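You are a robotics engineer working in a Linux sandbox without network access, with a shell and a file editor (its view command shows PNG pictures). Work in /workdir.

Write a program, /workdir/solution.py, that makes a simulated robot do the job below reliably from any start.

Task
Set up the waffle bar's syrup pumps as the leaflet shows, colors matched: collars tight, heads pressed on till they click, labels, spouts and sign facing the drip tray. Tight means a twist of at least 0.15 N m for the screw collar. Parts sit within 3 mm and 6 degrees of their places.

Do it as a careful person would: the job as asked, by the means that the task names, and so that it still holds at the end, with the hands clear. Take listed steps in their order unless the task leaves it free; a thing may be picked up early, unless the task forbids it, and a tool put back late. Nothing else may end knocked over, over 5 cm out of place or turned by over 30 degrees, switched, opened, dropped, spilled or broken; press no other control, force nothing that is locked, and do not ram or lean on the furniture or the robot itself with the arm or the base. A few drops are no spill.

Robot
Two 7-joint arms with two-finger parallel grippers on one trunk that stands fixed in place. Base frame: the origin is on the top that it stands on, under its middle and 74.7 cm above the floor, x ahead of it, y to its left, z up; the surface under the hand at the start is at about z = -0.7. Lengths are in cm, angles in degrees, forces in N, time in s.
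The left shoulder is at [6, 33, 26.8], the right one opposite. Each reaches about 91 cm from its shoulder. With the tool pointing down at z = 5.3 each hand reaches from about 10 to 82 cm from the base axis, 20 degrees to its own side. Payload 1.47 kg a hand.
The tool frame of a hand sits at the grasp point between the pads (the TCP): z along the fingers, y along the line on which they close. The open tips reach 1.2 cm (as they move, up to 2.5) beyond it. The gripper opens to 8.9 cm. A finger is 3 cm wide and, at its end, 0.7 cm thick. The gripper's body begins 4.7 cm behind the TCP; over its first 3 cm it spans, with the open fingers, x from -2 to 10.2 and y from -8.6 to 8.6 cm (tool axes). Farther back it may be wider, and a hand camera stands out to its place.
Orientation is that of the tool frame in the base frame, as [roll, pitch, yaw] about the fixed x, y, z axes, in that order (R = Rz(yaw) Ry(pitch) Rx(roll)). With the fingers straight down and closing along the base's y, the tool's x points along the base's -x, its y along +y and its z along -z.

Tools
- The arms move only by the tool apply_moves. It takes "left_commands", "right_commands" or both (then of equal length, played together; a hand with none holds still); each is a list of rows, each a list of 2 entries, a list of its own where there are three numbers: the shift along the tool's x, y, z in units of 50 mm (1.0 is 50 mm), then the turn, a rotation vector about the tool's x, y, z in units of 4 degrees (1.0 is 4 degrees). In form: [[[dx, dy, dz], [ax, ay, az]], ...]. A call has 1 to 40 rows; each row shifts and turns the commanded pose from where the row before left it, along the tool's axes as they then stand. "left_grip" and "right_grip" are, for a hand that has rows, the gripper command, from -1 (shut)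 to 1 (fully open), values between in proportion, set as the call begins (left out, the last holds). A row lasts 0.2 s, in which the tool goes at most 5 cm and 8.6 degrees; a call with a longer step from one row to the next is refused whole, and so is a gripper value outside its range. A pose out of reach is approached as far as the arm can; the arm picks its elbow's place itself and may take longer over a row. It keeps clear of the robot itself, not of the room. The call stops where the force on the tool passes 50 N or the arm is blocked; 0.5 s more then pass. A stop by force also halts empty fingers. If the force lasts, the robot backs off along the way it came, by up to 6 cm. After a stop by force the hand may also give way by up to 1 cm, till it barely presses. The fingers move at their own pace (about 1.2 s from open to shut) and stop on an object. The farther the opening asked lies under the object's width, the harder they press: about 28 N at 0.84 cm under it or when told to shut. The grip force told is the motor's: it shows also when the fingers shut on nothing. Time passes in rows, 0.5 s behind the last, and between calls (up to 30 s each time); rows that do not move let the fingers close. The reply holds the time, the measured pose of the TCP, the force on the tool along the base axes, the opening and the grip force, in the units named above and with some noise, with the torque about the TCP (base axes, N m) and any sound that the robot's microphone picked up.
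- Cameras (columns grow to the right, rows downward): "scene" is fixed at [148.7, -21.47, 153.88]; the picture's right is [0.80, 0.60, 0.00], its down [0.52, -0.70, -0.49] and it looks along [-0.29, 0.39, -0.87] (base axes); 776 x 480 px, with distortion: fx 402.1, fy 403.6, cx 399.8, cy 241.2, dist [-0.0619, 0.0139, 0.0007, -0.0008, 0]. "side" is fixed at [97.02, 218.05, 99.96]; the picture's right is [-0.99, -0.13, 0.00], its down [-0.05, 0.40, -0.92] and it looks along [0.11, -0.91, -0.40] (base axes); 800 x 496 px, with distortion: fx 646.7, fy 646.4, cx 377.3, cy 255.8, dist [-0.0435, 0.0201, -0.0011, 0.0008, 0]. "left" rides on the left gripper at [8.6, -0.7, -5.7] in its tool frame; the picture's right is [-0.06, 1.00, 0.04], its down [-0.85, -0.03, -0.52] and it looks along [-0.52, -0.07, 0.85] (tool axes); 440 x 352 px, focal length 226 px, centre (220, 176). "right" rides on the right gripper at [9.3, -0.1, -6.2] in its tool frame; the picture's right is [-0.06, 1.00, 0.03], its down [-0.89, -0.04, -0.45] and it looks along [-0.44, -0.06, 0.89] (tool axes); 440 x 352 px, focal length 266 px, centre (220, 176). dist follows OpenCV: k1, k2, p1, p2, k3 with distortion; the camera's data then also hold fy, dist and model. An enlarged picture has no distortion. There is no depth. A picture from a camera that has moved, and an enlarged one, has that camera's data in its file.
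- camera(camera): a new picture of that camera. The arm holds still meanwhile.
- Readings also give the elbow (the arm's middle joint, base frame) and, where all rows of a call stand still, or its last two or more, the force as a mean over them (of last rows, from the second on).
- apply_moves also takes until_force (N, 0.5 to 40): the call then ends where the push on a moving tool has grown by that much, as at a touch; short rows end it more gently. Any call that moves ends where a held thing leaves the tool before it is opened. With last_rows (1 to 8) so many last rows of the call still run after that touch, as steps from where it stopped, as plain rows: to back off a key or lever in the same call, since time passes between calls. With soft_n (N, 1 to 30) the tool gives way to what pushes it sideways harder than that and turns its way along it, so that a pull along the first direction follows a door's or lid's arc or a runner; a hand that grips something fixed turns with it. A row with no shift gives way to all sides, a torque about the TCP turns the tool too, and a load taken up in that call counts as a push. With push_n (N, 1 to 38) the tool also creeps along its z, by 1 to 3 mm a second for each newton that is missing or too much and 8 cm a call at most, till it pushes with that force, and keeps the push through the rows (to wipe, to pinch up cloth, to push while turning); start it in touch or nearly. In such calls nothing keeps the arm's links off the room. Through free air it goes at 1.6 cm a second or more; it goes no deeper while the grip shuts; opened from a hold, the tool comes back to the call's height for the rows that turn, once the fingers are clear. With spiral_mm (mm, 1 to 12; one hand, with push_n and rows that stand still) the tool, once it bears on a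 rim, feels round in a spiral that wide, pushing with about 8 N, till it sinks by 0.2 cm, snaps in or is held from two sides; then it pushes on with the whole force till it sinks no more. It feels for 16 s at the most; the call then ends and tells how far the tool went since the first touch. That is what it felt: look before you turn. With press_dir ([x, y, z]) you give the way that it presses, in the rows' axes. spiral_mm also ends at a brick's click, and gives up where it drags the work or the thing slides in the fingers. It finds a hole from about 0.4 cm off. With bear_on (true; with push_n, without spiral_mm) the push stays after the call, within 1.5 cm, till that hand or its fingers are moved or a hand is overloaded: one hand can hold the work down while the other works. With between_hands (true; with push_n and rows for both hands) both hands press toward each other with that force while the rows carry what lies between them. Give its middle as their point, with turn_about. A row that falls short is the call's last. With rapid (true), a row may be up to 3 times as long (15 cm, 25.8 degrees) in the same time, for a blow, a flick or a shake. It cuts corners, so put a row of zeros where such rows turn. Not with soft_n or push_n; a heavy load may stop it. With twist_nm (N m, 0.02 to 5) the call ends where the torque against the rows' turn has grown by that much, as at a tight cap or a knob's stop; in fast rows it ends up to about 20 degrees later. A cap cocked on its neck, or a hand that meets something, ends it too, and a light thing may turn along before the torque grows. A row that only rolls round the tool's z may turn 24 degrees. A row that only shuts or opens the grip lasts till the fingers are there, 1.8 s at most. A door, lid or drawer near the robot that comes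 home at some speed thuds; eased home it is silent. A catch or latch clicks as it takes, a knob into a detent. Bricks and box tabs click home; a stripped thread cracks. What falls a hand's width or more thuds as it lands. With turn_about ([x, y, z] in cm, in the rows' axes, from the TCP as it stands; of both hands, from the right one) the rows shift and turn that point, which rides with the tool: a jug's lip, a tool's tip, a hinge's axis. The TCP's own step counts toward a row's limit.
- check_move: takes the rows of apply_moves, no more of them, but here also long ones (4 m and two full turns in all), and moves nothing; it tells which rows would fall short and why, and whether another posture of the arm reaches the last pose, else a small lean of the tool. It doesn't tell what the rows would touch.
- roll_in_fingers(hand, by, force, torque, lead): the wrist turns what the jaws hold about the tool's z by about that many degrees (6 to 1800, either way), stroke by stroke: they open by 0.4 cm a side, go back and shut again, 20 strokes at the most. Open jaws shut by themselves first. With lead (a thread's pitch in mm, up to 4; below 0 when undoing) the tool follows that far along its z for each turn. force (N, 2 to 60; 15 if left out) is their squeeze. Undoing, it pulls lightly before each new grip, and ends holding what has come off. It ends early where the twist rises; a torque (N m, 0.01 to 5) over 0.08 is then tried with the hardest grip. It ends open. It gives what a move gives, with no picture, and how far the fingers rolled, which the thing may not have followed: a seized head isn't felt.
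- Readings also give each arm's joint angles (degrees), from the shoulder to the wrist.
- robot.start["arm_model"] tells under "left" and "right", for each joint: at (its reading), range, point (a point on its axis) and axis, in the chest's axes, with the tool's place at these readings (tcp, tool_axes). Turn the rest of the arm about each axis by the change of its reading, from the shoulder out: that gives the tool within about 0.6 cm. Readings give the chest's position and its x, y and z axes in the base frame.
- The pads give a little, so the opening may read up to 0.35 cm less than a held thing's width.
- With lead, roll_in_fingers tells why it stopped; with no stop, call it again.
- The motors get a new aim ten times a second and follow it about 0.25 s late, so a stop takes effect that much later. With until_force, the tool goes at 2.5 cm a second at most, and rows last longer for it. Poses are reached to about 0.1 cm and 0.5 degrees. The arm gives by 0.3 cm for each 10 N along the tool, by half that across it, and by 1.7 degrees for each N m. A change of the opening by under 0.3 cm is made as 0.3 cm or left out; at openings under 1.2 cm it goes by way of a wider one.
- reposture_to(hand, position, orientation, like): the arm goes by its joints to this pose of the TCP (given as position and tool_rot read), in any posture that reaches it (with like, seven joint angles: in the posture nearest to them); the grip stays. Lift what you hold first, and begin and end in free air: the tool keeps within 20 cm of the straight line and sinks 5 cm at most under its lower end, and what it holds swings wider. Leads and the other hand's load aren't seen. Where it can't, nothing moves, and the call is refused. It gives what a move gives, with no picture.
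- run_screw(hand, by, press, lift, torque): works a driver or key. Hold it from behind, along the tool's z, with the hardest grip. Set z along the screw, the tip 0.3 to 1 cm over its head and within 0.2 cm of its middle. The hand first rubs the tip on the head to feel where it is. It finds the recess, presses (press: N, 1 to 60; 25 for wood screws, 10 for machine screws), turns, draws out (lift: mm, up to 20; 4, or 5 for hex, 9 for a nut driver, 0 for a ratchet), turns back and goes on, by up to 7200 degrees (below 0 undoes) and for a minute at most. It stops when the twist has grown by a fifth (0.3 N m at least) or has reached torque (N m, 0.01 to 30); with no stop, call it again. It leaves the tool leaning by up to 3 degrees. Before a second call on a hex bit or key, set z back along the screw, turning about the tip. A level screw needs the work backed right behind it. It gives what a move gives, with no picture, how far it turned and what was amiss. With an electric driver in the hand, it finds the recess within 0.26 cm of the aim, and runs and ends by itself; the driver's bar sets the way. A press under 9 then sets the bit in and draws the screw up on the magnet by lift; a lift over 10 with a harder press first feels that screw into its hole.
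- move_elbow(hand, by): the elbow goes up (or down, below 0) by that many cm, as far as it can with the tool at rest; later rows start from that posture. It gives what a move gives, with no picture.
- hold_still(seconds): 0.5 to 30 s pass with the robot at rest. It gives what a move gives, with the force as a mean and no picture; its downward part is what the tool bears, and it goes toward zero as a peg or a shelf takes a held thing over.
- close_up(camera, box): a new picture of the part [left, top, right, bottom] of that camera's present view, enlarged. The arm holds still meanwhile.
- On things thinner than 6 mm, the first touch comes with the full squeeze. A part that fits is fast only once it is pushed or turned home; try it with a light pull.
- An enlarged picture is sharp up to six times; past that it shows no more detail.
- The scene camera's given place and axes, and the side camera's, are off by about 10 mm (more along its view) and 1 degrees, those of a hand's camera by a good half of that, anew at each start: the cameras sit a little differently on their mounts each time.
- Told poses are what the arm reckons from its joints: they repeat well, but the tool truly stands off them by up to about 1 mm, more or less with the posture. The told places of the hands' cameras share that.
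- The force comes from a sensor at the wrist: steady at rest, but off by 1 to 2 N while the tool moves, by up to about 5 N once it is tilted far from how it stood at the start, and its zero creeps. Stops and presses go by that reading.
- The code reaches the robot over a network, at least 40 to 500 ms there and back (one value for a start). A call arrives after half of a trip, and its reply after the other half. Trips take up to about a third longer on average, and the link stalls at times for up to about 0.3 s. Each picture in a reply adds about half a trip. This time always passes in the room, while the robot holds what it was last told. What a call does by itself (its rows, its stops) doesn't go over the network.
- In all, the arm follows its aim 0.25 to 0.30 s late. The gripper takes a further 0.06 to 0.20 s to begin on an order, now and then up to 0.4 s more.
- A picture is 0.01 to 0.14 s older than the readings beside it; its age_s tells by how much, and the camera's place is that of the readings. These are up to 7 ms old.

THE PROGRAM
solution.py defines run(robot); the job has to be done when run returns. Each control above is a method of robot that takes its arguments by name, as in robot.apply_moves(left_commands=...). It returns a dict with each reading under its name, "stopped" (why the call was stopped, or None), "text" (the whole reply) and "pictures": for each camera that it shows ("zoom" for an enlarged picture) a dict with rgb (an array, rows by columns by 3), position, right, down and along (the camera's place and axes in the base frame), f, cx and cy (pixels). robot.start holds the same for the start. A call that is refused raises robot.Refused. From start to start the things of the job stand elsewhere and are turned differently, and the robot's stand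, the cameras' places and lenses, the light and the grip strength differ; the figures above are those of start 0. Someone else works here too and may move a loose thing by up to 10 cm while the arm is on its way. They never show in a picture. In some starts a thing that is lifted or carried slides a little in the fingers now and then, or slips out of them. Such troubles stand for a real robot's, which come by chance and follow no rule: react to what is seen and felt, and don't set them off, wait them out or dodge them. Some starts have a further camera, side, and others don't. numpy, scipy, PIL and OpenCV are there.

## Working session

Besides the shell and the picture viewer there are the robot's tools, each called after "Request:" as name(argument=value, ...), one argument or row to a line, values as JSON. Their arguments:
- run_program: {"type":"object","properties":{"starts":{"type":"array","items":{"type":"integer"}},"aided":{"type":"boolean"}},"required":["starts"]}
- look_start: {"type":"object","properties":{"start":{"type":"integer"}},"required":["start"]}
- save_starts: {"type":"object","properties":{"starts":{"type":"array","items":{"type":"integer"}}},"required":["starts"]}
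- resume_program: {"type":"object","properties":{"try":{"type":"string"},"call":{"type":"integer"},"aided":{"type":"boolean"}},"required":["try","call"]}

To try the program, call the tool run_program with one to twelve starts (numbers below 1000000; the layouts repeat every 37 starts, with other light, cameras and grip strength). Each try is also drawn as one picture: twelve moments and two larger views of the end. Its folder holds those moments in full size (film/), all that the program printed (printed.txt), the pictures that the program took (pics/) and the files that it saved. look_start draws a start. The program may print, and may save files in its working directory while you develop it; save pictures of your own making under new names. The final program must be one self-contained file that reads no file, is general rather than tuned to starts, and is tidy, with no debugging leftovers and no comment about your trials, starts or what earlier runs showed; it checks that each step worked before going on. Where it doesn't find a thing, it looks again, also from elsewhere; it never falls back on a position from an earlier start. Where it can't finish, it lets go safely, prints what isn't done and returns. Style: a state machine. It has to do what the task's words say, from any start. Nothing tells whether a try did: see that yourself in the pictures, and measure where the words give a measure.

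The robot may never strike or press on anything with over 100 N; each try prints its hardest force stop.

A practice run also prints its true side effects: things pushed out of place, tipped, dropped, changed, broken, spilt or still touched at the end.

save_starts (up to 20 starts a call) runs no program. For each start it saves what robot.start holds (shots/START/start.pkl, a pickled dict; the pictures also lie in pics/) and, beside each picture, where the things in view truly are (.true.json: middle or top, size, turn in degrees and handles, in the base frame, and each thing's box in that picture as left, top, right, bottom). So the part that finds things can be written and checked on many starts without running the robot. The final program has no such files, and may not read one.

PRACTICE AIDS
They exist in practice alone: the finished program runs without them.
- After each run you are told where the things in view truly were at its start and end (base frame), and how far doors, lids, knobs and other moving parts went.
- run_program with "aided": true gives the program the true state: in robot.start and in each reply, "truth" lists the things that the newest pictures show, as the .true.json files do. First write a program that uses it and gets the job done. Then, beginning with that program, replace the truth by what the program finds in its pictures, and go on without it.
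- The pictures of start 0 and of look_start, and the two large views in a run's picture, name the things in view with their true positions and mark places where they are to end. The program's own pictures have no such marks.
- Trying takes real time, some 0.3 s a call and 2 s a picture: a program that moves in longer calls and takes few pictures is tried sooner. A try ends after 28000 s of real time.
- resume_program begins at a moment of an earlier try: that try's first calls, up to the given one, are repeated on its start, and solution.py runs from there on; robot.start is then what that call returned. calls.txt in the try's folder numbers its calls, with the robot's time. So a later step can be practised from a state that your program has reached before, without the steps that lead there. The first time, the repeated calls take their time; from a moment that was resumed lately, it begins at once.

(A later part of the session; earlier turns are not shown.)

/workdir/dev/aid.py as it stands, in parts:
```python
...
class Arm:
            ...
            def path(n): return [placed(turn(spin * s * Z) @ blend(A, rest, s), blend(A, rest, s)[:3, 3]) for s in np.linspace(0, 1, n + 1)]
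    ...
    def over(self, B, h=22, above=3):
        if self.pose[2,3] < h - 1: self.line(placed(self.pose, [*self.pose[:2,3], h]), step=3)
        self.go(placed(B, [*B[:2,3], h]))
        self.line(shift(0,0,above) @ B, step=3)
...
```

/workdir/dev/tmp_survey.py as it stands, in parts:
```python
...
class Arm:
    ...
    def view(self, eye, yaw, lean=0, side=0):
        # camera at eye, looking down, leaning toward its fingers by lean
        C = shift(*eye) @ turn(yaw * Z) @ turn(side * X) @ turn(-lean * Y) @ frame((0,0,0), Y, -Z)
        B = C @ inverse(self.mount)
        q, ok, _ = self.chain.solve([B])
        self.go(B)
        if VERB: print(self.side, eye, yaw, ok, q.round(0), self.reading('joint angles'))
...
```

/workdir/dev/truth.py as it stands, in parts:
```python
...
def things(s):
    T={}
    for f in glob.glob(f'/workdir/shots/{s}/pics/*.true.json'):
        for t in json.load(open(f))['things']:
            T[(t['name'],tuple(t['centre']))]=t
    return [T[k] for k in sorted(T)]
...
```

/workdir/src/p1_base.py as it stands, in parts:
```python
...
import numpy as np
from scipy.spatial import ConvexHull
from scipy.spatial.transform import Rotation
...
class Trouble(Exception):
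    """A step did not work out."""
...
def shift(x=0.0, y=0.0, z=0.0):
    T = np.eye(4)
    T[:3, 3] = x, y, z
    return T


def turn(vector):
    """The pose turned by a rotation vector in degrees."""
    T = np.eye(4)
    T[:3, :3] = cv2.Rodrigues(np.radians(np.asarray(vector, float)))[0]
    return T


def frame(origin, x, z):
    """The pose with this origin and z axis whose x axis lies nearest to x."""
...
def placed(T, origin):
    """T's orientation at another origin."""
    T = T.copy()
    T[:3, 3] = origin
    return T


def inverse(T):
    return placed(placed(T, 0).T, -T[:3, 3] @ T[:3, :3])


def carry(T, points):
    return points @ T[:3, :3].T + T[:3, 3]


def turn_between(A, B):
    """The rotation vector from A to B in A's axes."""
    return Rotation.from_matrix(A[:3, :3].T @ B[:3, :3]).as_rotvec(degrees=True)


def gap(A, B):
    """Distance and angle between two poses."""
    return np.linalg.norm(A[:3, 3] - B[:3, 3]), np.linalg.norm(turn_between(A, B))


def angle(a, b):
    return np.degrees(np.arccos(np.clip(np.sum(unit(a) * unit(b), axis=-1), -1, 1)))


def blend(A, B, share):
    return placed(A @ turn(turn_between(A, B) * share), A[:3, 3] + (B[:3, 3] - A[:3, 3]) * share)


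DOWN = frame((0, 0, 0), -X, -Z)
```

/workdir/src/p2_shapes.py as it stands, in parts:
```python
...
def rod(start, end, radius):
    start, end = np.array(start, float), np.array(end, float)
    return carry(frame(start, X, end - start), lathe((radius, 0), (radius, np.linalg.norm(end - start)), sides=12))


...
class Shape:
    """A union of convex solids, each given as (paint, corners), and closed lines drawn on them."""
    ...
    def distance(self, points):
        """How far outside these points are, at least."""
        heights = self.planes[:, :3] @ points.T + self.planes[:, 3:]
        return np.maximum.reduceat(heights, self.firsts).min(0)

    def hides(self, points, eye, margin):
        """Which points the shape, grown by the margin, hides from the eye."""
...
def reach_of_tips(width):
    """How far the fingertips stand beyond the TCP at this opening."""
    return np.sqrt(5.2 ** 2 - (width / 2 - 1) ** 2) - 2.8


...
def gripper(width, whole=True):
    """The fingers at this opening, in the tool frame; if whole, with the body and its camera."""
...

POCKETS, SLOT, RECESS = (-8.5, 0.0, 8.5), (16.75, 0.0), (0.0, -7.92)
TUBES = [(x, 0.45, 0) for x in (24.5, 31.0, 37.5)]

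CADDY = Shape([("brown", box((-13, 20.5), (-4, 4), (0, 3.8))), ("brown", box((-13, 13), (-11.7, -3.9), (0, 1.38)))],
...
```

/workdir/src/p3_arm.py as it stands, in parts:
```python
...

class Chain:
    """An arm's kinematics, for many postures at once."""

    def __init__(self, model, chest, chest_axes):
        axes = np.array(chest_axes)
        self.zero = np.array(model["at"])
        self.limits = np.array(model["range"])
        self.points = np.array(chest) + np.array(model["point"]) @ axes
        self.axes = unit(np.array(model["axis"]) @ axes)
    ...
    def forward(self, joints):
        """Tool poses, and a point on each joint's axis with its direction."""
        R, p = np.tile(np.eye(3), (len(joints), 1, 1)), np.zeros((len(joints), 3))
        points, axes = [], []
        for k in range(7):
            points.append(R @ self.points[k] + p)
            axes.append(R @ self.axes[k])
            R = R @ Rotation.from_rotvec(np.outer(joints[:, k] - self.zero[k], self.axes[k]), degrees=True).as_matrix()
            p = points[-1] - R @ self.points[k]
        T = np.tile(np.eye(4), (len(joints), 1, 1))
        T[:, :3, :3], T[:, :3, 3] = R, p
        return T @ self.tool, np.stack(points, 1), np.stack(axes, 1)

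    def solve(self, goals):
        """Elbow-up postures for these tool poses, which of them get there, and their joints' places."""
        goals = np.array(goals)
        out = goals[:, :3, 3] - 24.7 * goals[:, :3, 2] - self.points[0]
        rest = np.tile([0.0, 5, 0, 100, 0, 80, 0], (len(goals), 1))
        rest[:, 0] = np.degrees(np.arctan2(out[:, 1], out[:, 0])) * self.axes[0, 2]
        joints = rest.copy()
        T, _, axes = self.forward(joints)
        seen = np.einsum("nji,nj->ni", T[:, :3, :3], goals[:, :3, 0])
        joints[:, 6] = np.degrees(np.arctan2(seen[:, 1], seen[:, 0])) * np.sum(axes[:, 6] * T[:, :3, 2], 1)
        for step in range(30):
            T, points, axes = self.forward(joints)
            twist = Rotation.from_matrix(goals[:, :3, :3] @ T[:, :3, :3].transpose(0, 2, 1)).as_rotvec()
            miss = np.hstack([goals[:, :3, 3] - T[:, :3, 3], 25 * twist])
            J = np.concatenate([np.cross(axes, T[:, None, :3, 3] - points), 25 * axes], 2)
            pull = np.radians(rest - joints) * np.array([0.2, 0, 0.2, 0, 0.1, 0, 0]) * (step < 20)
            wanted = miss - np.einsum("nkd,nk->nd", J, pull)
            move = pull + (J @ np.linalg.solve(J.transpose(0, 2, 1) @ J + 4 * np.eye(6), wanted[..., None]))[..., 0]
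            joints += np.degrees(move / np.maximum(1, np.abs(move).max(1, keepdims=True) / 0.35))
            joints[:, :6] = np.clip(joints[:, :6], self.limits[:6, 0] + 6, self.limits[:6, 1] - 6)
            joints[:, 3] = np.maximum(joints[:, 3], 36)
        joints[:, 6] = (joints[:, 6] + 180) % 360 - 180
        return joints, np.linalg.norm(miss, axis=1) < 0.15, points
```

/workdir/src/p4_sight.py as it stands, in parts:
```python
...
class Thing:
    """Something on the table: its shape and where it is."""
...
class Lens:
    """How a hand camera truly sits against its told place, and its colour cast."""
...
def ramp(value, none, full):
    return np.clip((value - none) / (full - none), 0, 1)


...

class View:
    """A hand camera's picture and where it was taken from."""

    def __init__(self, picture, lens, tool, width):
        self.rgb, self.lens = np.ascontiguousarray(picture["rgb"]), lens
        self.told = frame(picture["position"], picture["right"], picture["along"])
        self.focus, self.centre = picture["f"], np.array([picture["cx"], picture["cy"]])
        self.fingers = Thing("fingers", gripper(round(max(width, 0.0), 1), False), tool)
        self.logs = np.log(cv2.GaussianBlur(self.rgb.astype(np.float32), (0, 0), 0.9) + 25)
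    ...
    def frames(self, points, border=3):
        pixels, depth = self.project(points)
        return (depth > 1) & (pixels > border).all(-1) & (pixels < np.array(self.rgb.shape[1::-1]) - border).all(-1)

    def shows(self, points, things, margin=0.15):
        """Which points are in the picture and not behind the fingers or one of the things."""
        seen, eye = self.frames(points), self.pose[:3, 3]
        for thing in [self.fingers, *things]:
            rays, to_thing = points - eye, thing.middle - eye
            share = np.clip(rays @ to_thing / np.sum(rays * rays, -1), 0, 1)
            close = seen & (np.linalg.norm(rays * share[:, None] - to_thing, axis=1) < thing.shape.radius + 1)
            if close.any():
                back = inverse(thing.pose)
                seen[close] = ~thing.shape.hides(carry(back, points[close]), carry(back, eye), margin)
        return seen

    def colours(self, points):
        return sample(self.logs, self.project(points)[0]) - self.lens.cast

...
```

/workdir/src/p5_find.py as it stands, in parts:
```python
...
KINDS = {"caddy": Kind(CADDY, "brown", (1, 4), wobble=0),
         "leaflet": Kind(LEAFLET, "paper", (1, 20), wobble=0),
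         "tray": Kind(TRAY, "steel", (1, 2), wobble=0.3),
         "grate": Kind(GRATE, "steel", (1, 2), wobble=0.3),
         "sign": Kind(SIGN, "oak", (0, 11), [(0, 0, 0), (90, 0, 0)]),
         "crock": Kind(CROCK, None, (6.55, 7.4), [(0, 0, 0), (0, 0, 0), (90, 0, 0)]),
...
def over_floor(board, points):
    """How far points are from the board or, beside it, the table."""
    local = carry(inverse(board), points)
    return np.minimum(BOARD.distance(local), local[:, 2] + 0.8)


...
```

View /workdir/tmp/m.png

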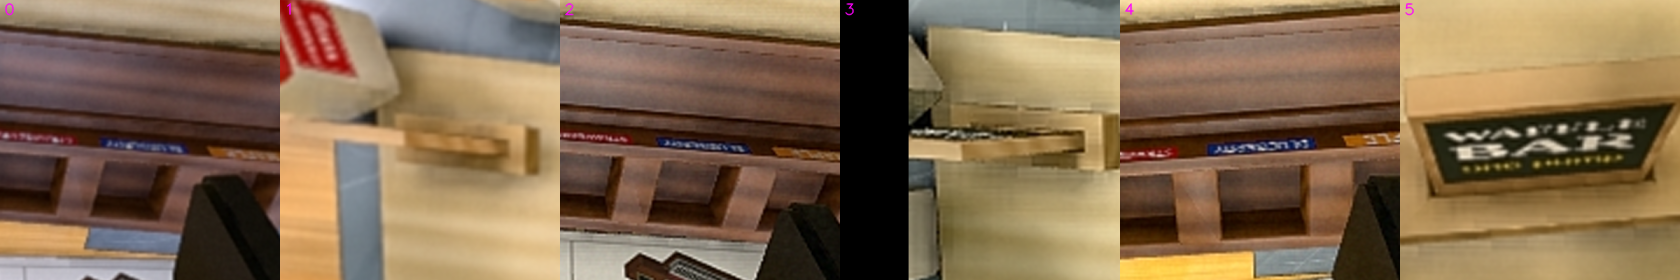

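```bash
cd /workdir
cat > src/p6_move.py <<'E'


# ------------------------------------------------------------------ moving

OPEN = 8.9
PICTURE = np.array([440, 352])
STILL = [[0, 0, 0], [0, 0, 0]]


class Obstacles:
    """The table, the board and the things to keep clear of."""

    def __init__(self, board, things):
        self.board, self.things = board, things
        self.cloud = np.vstack([carry(thing.pose, thing.shape.skin) for thing in things])
        self.tree = cKDTree(self.cloud)

    def room(self, shape, pose, most=2.0):
        """How far a shape stays from the things."""
        corners = carry(pose, shape.corners)
        near = self.cloud[self.tree.query_ball_point(carry(pose, shape.middle), shape.radius + most)]
        near = near[((near > corners.min(0) - most) & (near < corners.max(0) + most)).all(1)]
        return shape.distance(carry(inverse(pose), near)).min(initial=most)

    def headroom(self, shape, pose):
        """How far a shape stays from the board and the table."""
        return over_floor(self.board, carry(pose, shape.corners)).min()

    def link_room(self, spines):
        """How far arms stay from everything; each is given by a chain of points along its links."""
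        shares = np.linspace(0, 1, 5)[:, None, None, None]
        beads = spines[:, :-1] * shares + spines[:, 1:] * (1 - shares)
        apart = np.minimum(self.tree.query(beads, distance_upper_bound=15)[0], beads[..., 2] - self.board[2, 3])
        return apart.min((0, 2)) - LINK_RADIUS


def sweep(start, goal, long_way=False):
    """Poses a row apart from start to goal; they swing about the vertical the short or the long way."""
    _, _, sine, cosine = Rotation.from_matrix(goal[:3, :3] @ start[:3, :3].T).as_quat()
    spin = (np.degrees(2 * np.arctan2(sine, cosine)) + 180) % 360 - 180
    spin -= np.copysign(360, spin) * long_way
    unspun = placed(turn(-spin * Z) @ goal, goal[:3, 3])
    length, lean = gap(start, unspun)
    shares = np.linspace(0, 1, int(max(length / 3.5, np.hypot(spin, lean) / 8)) + 2)[1:]
    return [placed(turn(spin * share * Z) @ pose, pose[:3, 3]) for share in shares for pose in [blend(start, unspun, share)]]


def at_height(pose, z):
    return placed(pose, (*pose[:2, 3], z))


class Arm:
    """One arm with its gripper and camera; both arms share the readings."""

    def __init__(self, robot, side, readings):
        self.robot, self.side, self.readings = robot, side, readings
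        self.chain = Chain(readings["arm_model"][side], readings["chest position"], readings["chest axes"])
        picture = readings["pictures"][side]
        self.mount = inverse(self.pose) @ frame(picture["position"], picture["right"], picture["along"])
        self.focus, self.lens = picture["f"], Lens()
        self.held, self.hold, self.held_width = None, None, 0.0

    def reading(self, name):
        return np.array(self.readings[f"{self.side}_{name}"])

    @property
    def pose(self):
        T = shift(*self.reading("position"))
        T[:3, :3] = Rotation.from_euler("xyz", self.reading("tool_rot"), degrees=True).as_matrix()
        return T

    @property
    def width(self):
        return float(self.reading("gripper_width"))

    def body(self):
        """The links and the gripper, as things."""
        tool, points, _ = self.chain.forward(self.reading("joint angles")[None])
        spine = spines(tool, points)[0]
        links = Shape([("vague", rod(a, b, LINK_RADIUS)) for a, b in zip(spine, spine[1:])], [spine], grain=2.5)
        return [Thing("links", links, np.eye(4)), Thing("hand", hand(self.width), self.pose)]

    def call(self, control, **arguments):
        """Calls the robot and keeps its readings; what the hand holds has to stay in it."""
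        reply = getattr(self.robot, control)(**arguments)
        self.readings.update(reply)
        if self.held:
            self.held.pose = self.pose @ self.hold
            if "left the tool" in (reply.get("stopped") or "") or self.width < max(self.held_width - 0.8, self.held_width / 2):
                self.held = None
                raise Trouble("the part slipped out of the fingers")
        return reply

    def rows(self, rows, **options):
        return self.call("apply_moves", **{f"{self.side}_commands": rows}, **options)

    def follow(self, poses, **options):
        """Moves through these poses; gives why it was stopped, if it was."""
        steps = [inverse(a) @ b for a, b in zip([self.pose] + poses, poses)]
        rows = [[list(step[:3, 3] / 5), list(turn_between(np.eye(4), step) / 4)] for step in steps] + [STILL]
        for first in range(0, len(rows), 40):
            reply = self.rows(rows[first:first + 40], **options)
            if reply["stopped"] or any("out of reach" in key for key in reply):
                return reply["stopped"] or "out of reach"
        return None

    def line(self, goal, step=2.0, **options):
        start = self.pose
        length, swing = gap(start, goal)
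        shares = np.linspace(0, 1, int(max(length / step, swing / 6)) + 2)[1:]
        return self.follow([blend(start, goal, share) for share in shares], **options)

    def trim(self, goal):
        """Comes to a pose close by as exactly as the arm can."""
        for _ in range(3):
            length, swing = gap(self.pose, goal)
            if length > 0.025 or swing > 0.2:
                self.line(goal, 0.8)

    def grip(self, width):
        self.rows([STILL], **{f"{self.side}_grip": float(np.clip(2 * width / OPEN - 1, -1, 1))})

    def room(self, obstacles, pose):
        """How far the gripper and what it holds would stay from everything."""
        bodies = [(hand(self.width), pose)] + ([(self.held.shape, pose @ self.hold)] if self.held else [])
        return min(min(obstacles.room(*body), obstacles.headroom(*body)) for body in bodies)

    def route(self, goal, obstacles):
        """The best of some ways to a pose: straight, or up and over."""
        start, best = self.pose, (np.inf, None)
        top, ends = max(start[2, 3], goal[2, 3]), min(self.room(obstacles, start), self.room(obstacles, goal))
        middle = placed(blend(start, goal, 0.5), (42, np.clip(self.chain.points[0, 1], -20, 20), 34))
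        ways = [[]] + [[at_height(start, z), at_height(goal, z)] for z in top + np.array([0, 3, 6, 10, 15, 21])]
        for corners in ways + [[at_height(start, max(top, 26)), middle, at_height(goal, max(top, 26))]]:
            for long_way in (False, True):
                legs = [sweep(a, b, long_way and k == min(len(corners), 1))
                        for k, (a, b) in enumerate(zip([start] + corners, corners + [goal]))]
                poses = [pose for leg in legs for pose in leg]
                joints, reached, points = self.chain.solve(poses)
                roll = np.unwrap(np.append(self.reading("joint angles")[6], joints[:, 6]), period=360)[1:]
                cost = len(poses) + 30 * np.sum(~reached) + 30 * np.sum(np.abs(roll) > 178)
                cost += 30 * np.sum(obstacles.link_room(spines(np.array(poses), points)) < 0)
                for k, leg in enumerate(legs):
                    wanted = min(ends - 0.1, 1.0) if corners and k in (0, len(legs) - 1) else 1.8
                    for pose in leg[:-1] if k == len(legs) - 1 else leg:
                        if cost < best[0]:
                            room = self.room(obstacles, pose)
                            cost += 25 * max(wanted - room, 0) + 1000 * (room < min(ends - 0.1, 0.3))
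                best = min(best, (cost, poses, joints[-1], points[-1]), key=lambda way: way[0])
                if cost == len(poses):
                    return best[1:]
        if best[0] > 1000:
            raise Trouble("there is no free way")
        return best[1:]

    def travel(self, goal, obstacles):
        """Goes to a pose, clear of the obstacles and with the elbow up."""
        poses, joints, points = self.route(goal, obstacles)
        stopped = self.follow(poses)
        if stopped == "out of reach":
            self.line(at_height(self.pose, max(self.pose[2, 3], 32)), 3)
            high = at_height(goal, max(goal[2, 3], 32))
            self.call("reposture_to", hand=self.side, position=list(high[:3, 3]), like=list(np.clip(joints, -170, 170)),
                      orientation=list(Rotation.from_matrix(high[:3, :3]).as_euler("xyz", degrees=True)))
            stopped = self.follow(self.route(goal, obstacles)[0])
        if stopped:
            raise Trouble(f"the {self.side} arm did not get there: {stopped}")
        sag = points[3, 2] - self.reading("elbow")[2]
        if sag > 4:
            self.call("move_elbow", hand=self.side, by=float(sag))

    def facing(self, eye):
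        """The tool's pose that puts the camera at this pose."""
        return eye @ inverse(self.mount)

    def shoot(self, points=None):
        """A view from the hand's camera, enlarged on these points."""
        low, high = np.zeros(2), PICTURE
        if points is not None:
            seen = carry(inverse(self.pose @ self.mount @ self.lens.offset), points)
            pixels = np.clip(PICTURE / 2 + self.focus * seen[:, :2] / np.maximum(seen[:, 2:], 1), 0, PICTURE)
            half = PICTURE / 2 * max(np.max(np.ptp(pixels, axis=0) / PICTURE), 0.25)
            middle = np.clip((pixels.min(0) + pixels.max(0)) / 2, half, PICTURE - half)
            low, high = middle - half, middle + half
        reply = self.call("close_up", camera=self.side, box=[round(float(v), 2) for v in (*low, *high)])
        return View(reply["pictures"]["zoom"], self.lens, self.pose, self.width)
E
cat >> src/p3_arm.py <<'E'


LINK_RADIUS = 6.0


def spines(tools, points):
    """Shoulder, elbow, wrist and flange of these postures."""
    flanges = tools[:, :3, 3] - 17 * tools[:, :3, 2]
    return np.concatenate([points[:, [1, 3, 5]], flanges[:, None]], 1)
E
python - <<'E'
s = open('/workdir/src/p1_base.py').read()
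s = s.replace("import ConvexHull", "import ConvexHull, cKDTree")
open('/workdir/src/p1_base.py','w').write(s)
s = open('/workdir/src/p2_shapes.py').read()
s = s.replace('''

POCKETS, SLOT''', '''

def hand(width):
    return gripper(round(max(float(width), 0.0), 1))


POCKETS, SLOT''')
open('/workdir/src/p2_shapes.py','w').write(s)
E
python - <<'E'
import sys; sys.path.insert(0,'/workdir')
from dev.core import *
from dev.truth import start
st = start(0)
for side in ('left','right'):
    c = Chain(st['arm_model'][side], st['chest position'], st['chest axes'])
    T, P, A = c.forward(np.array([st[side+'_joint angles']]))
    print(P[0].round(1).tolist(), T[0,:3,3], st[side+'_elbow'], c.limits.tolist())
E
ls runs | tail -3; cat runs/016_start1/calls.txt | head -5; ls runs/016_start1
```

```text
[[6.0, 33.0, 26.8], [6.0, 33.0, 26.8], [-3.5, 43.7, 52.4], [1.0, 42.2, 54.7], [32.9, 27.5, 55.8], [32.9, 27.5, 55.8], [39.6, 24.0, 46.1]] [39.58 23.96 31.07] [0.99, 42.2, 54.72] [[-175.0, 175.0], [-116.0, 118.0], [-175.0, 175.0], [-3.0, 181.0], [-175.0, 175.0], [-95.0, 178.0], [-175.0, 175.0]]
[[6.0, -33.0, 26.8], [6.0, -33.0, 26.8], [11.3, -32.5, 55.6], [15.7, -29.8, 54.8], [45.7, -11.8, 51.7], [45.7, -11.8, 51.7], [52.1, -7.8, 42.0]] [52.12 -7.76 27.06] [15.7, -29.9, 54.8] [[-175.0, 175.0], [-116.0, 118.0], [-175.0, 175.0], [-3.0, 181.0], [-175.0, 175.0], [-95.0, 178.0], [-175.0, 175.0]]
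014_start0
015_start0
016_start1
1 0.3 s check_move
2 3.5 s apply_moves
3 4.1 s check_move
4 6.3 s apply_moves
5 6.8 s check_move
calls.txt
film
film.png
log.pkl
pics
printed.txt
solution.py
```

```bash
cd /workdir; python - <<'E'
s = open('src/p3_arm.py').read()
s = s[:s.index('\n\nLINK_RADIUS')]
s = s.replace('"""Tool poses, and a point on each joint\'s axis with its direction."""', '"""Tool poses, and a point on each joint\'s axis with its direction."""')
s = s.replace("which of them get there, and their joints' places.", "which of them get there, and points along their links.")
s = s.replace("        return joints, np.linalg.norm(miss, axis=1) < 0.15, points", "        return joints, np.linalg.norm(miss, axis=1) < 0.15, points[:, SPINE]")
s = s.replace("class Chain:", "SPINE, LINK_RADIUS = [1, 3, 5, 6], 6.0\n\n\nclass Chain:")
open('src/p3_arm.py','w').write(s.rstrip() + '\n')
s = open('src/p6_move.py').read()
s = s.replace('''        tool, points, _ = self.chain.forward(self.reading("joint angles")[None])
        spine = spines(tool, points)[0]
''', '''        spine = self.chain.forward(self.reading("joint angles")[None])[1][0, SPINE]
''')
s = s.replace("joints, reached, points = self.chain.solve(poses)", "joints, reached, spines = self.chain.solve(poses)").replace("link_room(spines(np.array(poses), points))", "link_room(spines)")
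s = s.replace("(cost, poses, joints[-1], points[-1])", "(cost, poses, joints[-1], spines[-1, 1])").replace("poses, joints, points = self.route", "poses, joints, elbow = self.route").replace("sag = points[3, 2] -", "sag = elbow[2] -")
s = s.replace('''        shares = np.linspace(0, 1, 5)[:, None, None, None]
        beads = spines[:, :-1] * shares + spines[:, 1:] * (1 - shares)
''', '''        beads = np.stack([spines[:, k] * (1 - share) + spines[:, k + 1] * share
                          for k in range(3) for share in (0.25, 0.5, 0.75, 1)][1:])
''').replace("apart.min((0, 2))", "apart.min(0)")
open('src/p6_move.py','w').write(s)
E
cat > src/p7_plan.py <<'E'


# ------------------------------------------------------------------ planning

class Grasp:
    """A way to hold a part: the tool's pose in the part's frame, the width between the pads, and how poor a hold it is."""

    def __init__(self, pose, width, cost):
        self.pose, self.width, self.cost = pose, width, cost


def pinches(tips, width, tilt=0, cost=0.0, spins=(0, 180), about=np.eye(4)):
    """Grasps that close along y with the fingertips at a point, come from above tilted toward x, and are spun about z."""
    tool = shift(*tips) @ turn(tilt * Y) @ DOWN @ shift(z=-reach_of_tips(width))
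    return [Grasp(turn(spin * Z) @ about @ tool @ turn(flip * Z), width, cost) for spin in spins for flip in (0, 180)]


def tilted_pinches(middle, width, depths, tilts, spins, about=np.eye(4)):
    """Pinches round a point at several tilts and depths; the deep and upright ones are the best."""
    return [grasp for tilt in tilts for k, depth in enumerate(depths)
            for grasp in pinches(middle - depth * turn(tilt * Y)[:3, 2], width, tilt, abs(tilt) / 15 + 0.7 * k, spins, about)]


ALL_ROUND = range(0, 360, 15)
ACROSS = turn(90 * Z)
GRASPS = {
    "tray": [g for x in (0, 1, -1, 2, -2, 3.5, -3.5) for g in pinches((x, 2.56, 0.9), 0.29, cost=abs(x))],
    "grate": [g for x in (0, 1, -1, 2, -2, 3, -3, 4.5, -4.5) for g in pinches((x, 0, 0.7), 5.4, cost=abs(x) / 2, spins=[0])],
    "crock": tilted_pinches(5.4 * Z, 5.4, (1.0, 0.3), (0, 15, 30, 45, 60), (0, 90, 180, 270)),
    "barrel": [g for tilt in (0, 20, 35, 45, 55, 65, 75) for k, x in enumerate((-0.4, -0.2, 0.0) if tilt else [0])
               for g in pinches((x, 0, 7.1 + 1.35 * np.sin(np.radians(tilt))), 1.4, tilt, 0.8 * k, ALL_ROUND)],
    "collar": tilted_pinches(0.8 * Z, 3.73, (0.45, 0.2), (0, 20, 45), ALL_ROUND),
    "head": tilted_pinches(1.95 * Z, 2.78, (1.0, 0.5), (0, 20, -20, 45, -45), [0], ACROSS)
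            + [g for side in (20, -20) for g in pinches(0.95 * Z, 2.78, cost=1.5, spins=[90 + side])],
    "sign": tilted_pinches(8.5 * Z, 0.8, (1.8, 0.8), (0, 20, 45), (0, 180))
            + tilted_pinches(7.5 * Z, 5.6, (-0.3, -0.8, -1.1), (45, 60), (0, 180), ACROSS),
}


def strain(arm, poses, obstacles):
    """How awkward these tool poses are for an arm: endless where it can't take them."""
    joints, reached, spines = arm.chain.solve(poses)
    room = obstacles.link_room(spines)
    lean = angle(np.array(poses)[:, :3, 2], -Z)
    cost = ((lean / 45) ** 2 + 2 * ramp(np.abs(joints[:, 6]), 140, 170) + 2 * ramp(joints[:, 3], 55, 36)
            + 3 * ramp(room, 4, 0) + 2 * ramp(np.abs(joints[:, 4]), 70, 140))
    return np.where(reached & (room > 0) & (np.abs(joints[:, 6]) < 170), cost, np.inf)


def squeeze(obstacles, pose, width, way):
    """How wide to open round something of this width, and how tight a fit that is all along the way."""
    best = (np.inf, width + 1)
    if obstacles.headroom(hand(width), pose) > 0.15:
        for play, cost in ((2.2, 0.0), (1.4, 0.4), (0.7, 1.5)):
            if cost < best[0]:
                opened = hand(width + play)
                room = min([obstacles.room(hand(width), pose)] + [obstacles.room(opened, step @ pose) for step in way])
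                best = min(best, (cost + 3 * ramp(room, 0.6, 0.0) if room > 0 else np.inf, width + play))
    return best


def back_along(pose, distances=(0, 1.5, 3.5)):
    return [shift(*-distance * pose[:3, 2]) for distance in distances]


def plan_place(arm, hold, width, place, obstacles):
    """The cost, the part's pose and the opening of the best way to set a held part at its place."""
    seats = [place.seat @ turn(spin * Z) for spin in place.fitting.spins]
    tools = [seat @ inverse(hold) for seat in seats]
    over = shift(z=place.fitting.entry + 1)
    costs = np.max(strain(arm, tools + [over @ tool for tool in tools], obstacles).reshape(2, -1), axis=0)
    best = (np.inf, None, None)
    for i in np.argsort(costs):
        if costs[i] < best[0]:
            tight, opening = squeeze(obstacles, shift(z=place.fitting.drop) @ tools[i], width, back_along(tools[i]))
            best = min(best, (costs[i] + tight, seats[i], opening), key=lambda way: way[0])
    return best


def plan_pick(arm, part, grasps, obstacles, then):
    """The cost, the grasp and the opening of the best way to pick up a part; then(grasp) tells what the rest costs."""
    grasps = [grasp for grasp in grasps if angle((part.pose @ grasp.pose)[:3, 2], -Z) < 66
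              and obstacles.headroom(hand(grasp.width), part.pose @ grasp.pose) > 0.15]
    best = (np.inf, None, None)
    if not grasps:
        return best
    tools = [part.pose @ grasp.pose for grasp in grasps]
    costs = np.max(strain(arm, tools + [shift(z=6) @ tool for tool in tools], obstacles).reshape(2, -1), axis=0)
    costs += [grasp.cost + angle(tool[:3, 1], tool[:3, 1] * [1, 1, 0] + 1e-6) / 15 for grasp, tool in zip(grasps, tools)]
    picks = []
    for i in np.argsort(costs)[:np.isfinite(costs).sum()]:
        if len(picks) < 24:
            tight, opening = squeeze(obstacles, tools[i], grasps[i].width, back_along(tools[i]) + [shift(z=2), shift(z=5)])
            picks += [(costs[i] + tight, grasps[i], opening)] * bool(tight < np.inf)
    for cost, grasp, opening in sorted(picks, key=lambda pick: pick[0]):
        if cost < best[0]:
            best = min(best, (cost + then(grasp), grasp, opening), key=lambda way: way[0])
    return best


def eye_at(target, bearing, height, distance):
    """A camera that looks at a target along a bearing, from so many degrees above it."""
    return shift(*target) @ turn(bearing * Z) @ turn((height - 90) * Y) @ frame(distance * Z, Y, -Z)


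def plan_look(arm, points, distance, obstacles, earlier=(), front=None):
    """A tool pose from which the camera sees these points well, and from another side than in the earlier views."""
    target = (points.min(0) + points.max(0)) / 2
    eyes = [eye_at(target, bearing, height, distance + more)
            for bearing in range(0, 360, 20) for height in (42, 54, 66, 80) for more in (0, 7)]
    tools = [arm.facing(eye) for eye in eyes]
    places = np.array(eyes)[:, :3, 3] - target
    costs = 0.5 * strain(arm, tools, obstacles) + np.linalg.norm(places, axis=1) / 7 + 1.5 * ramp(angle(places, Z), 45, 10)
    costs += [gap(arm.pose, tool)[1] / 150 for tool in tools]
    costs += sum(5 * ramp(angle(places, view.pose[:3, 3] - target), 65, 0) for view in earlier)
    if front is not None:
        costs += angle(places, front) / 12
    best = (np.inf, None)
    for i in np.argsort(costs):
        if costs[i] < best[0] and arm.room(obstacles, tools[i]) > 1.9:
            hidden = 1 - in_sight(points, eyes[i][:3, 3], obstacles.things, 0.0).mean()
            best = min(best, (costs[i] + 6 * hidden, tools[i]), key=lambda way: way[0])
    if best[1] is None:
        raise Trouble("there is no place to look from")
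    return best[1]
E
python - <<'E'
s = open('/workdir/src/p4_sight.py').read()
a = s.index('        seen, eye = self.frames(points)'); b = s.index('    def colours')
s = s[:a] + '''        seen = self.frames(points)
        seen[seen] = in_sight(points[seen], self.pose[:3, 3], [self.fingers, *things], margin)
        return seen

''' + s[b:]
s = s.replace('''class View:''', '''def in_sight(points, eye, things, margin):
    """Which points none of the things, grown by the margin, hides from the eye."""
    seen, rays = np.ones(len(points), bool), points - eye
    for thing in things:
        to_thing = thing.middle - eye
        share = np.clip(rays @ to_thing / np.sum(rays * rays, -1), 0, 1)
        close = seen & (np.linalg.norm(rays * share[:, None] - to_thing, axis=1) < thing.shape.radius + 1)
        if close.any():
            back = inverse(thing.pose)
            seen[close] = ~thing.shape.hides(carry(back, points[close]), carry(back, eye), margin)
    return seen


class View:''')
open('/workdir/src/p4_sight.py','w').write(s)
E
```

```text
(no output)
```

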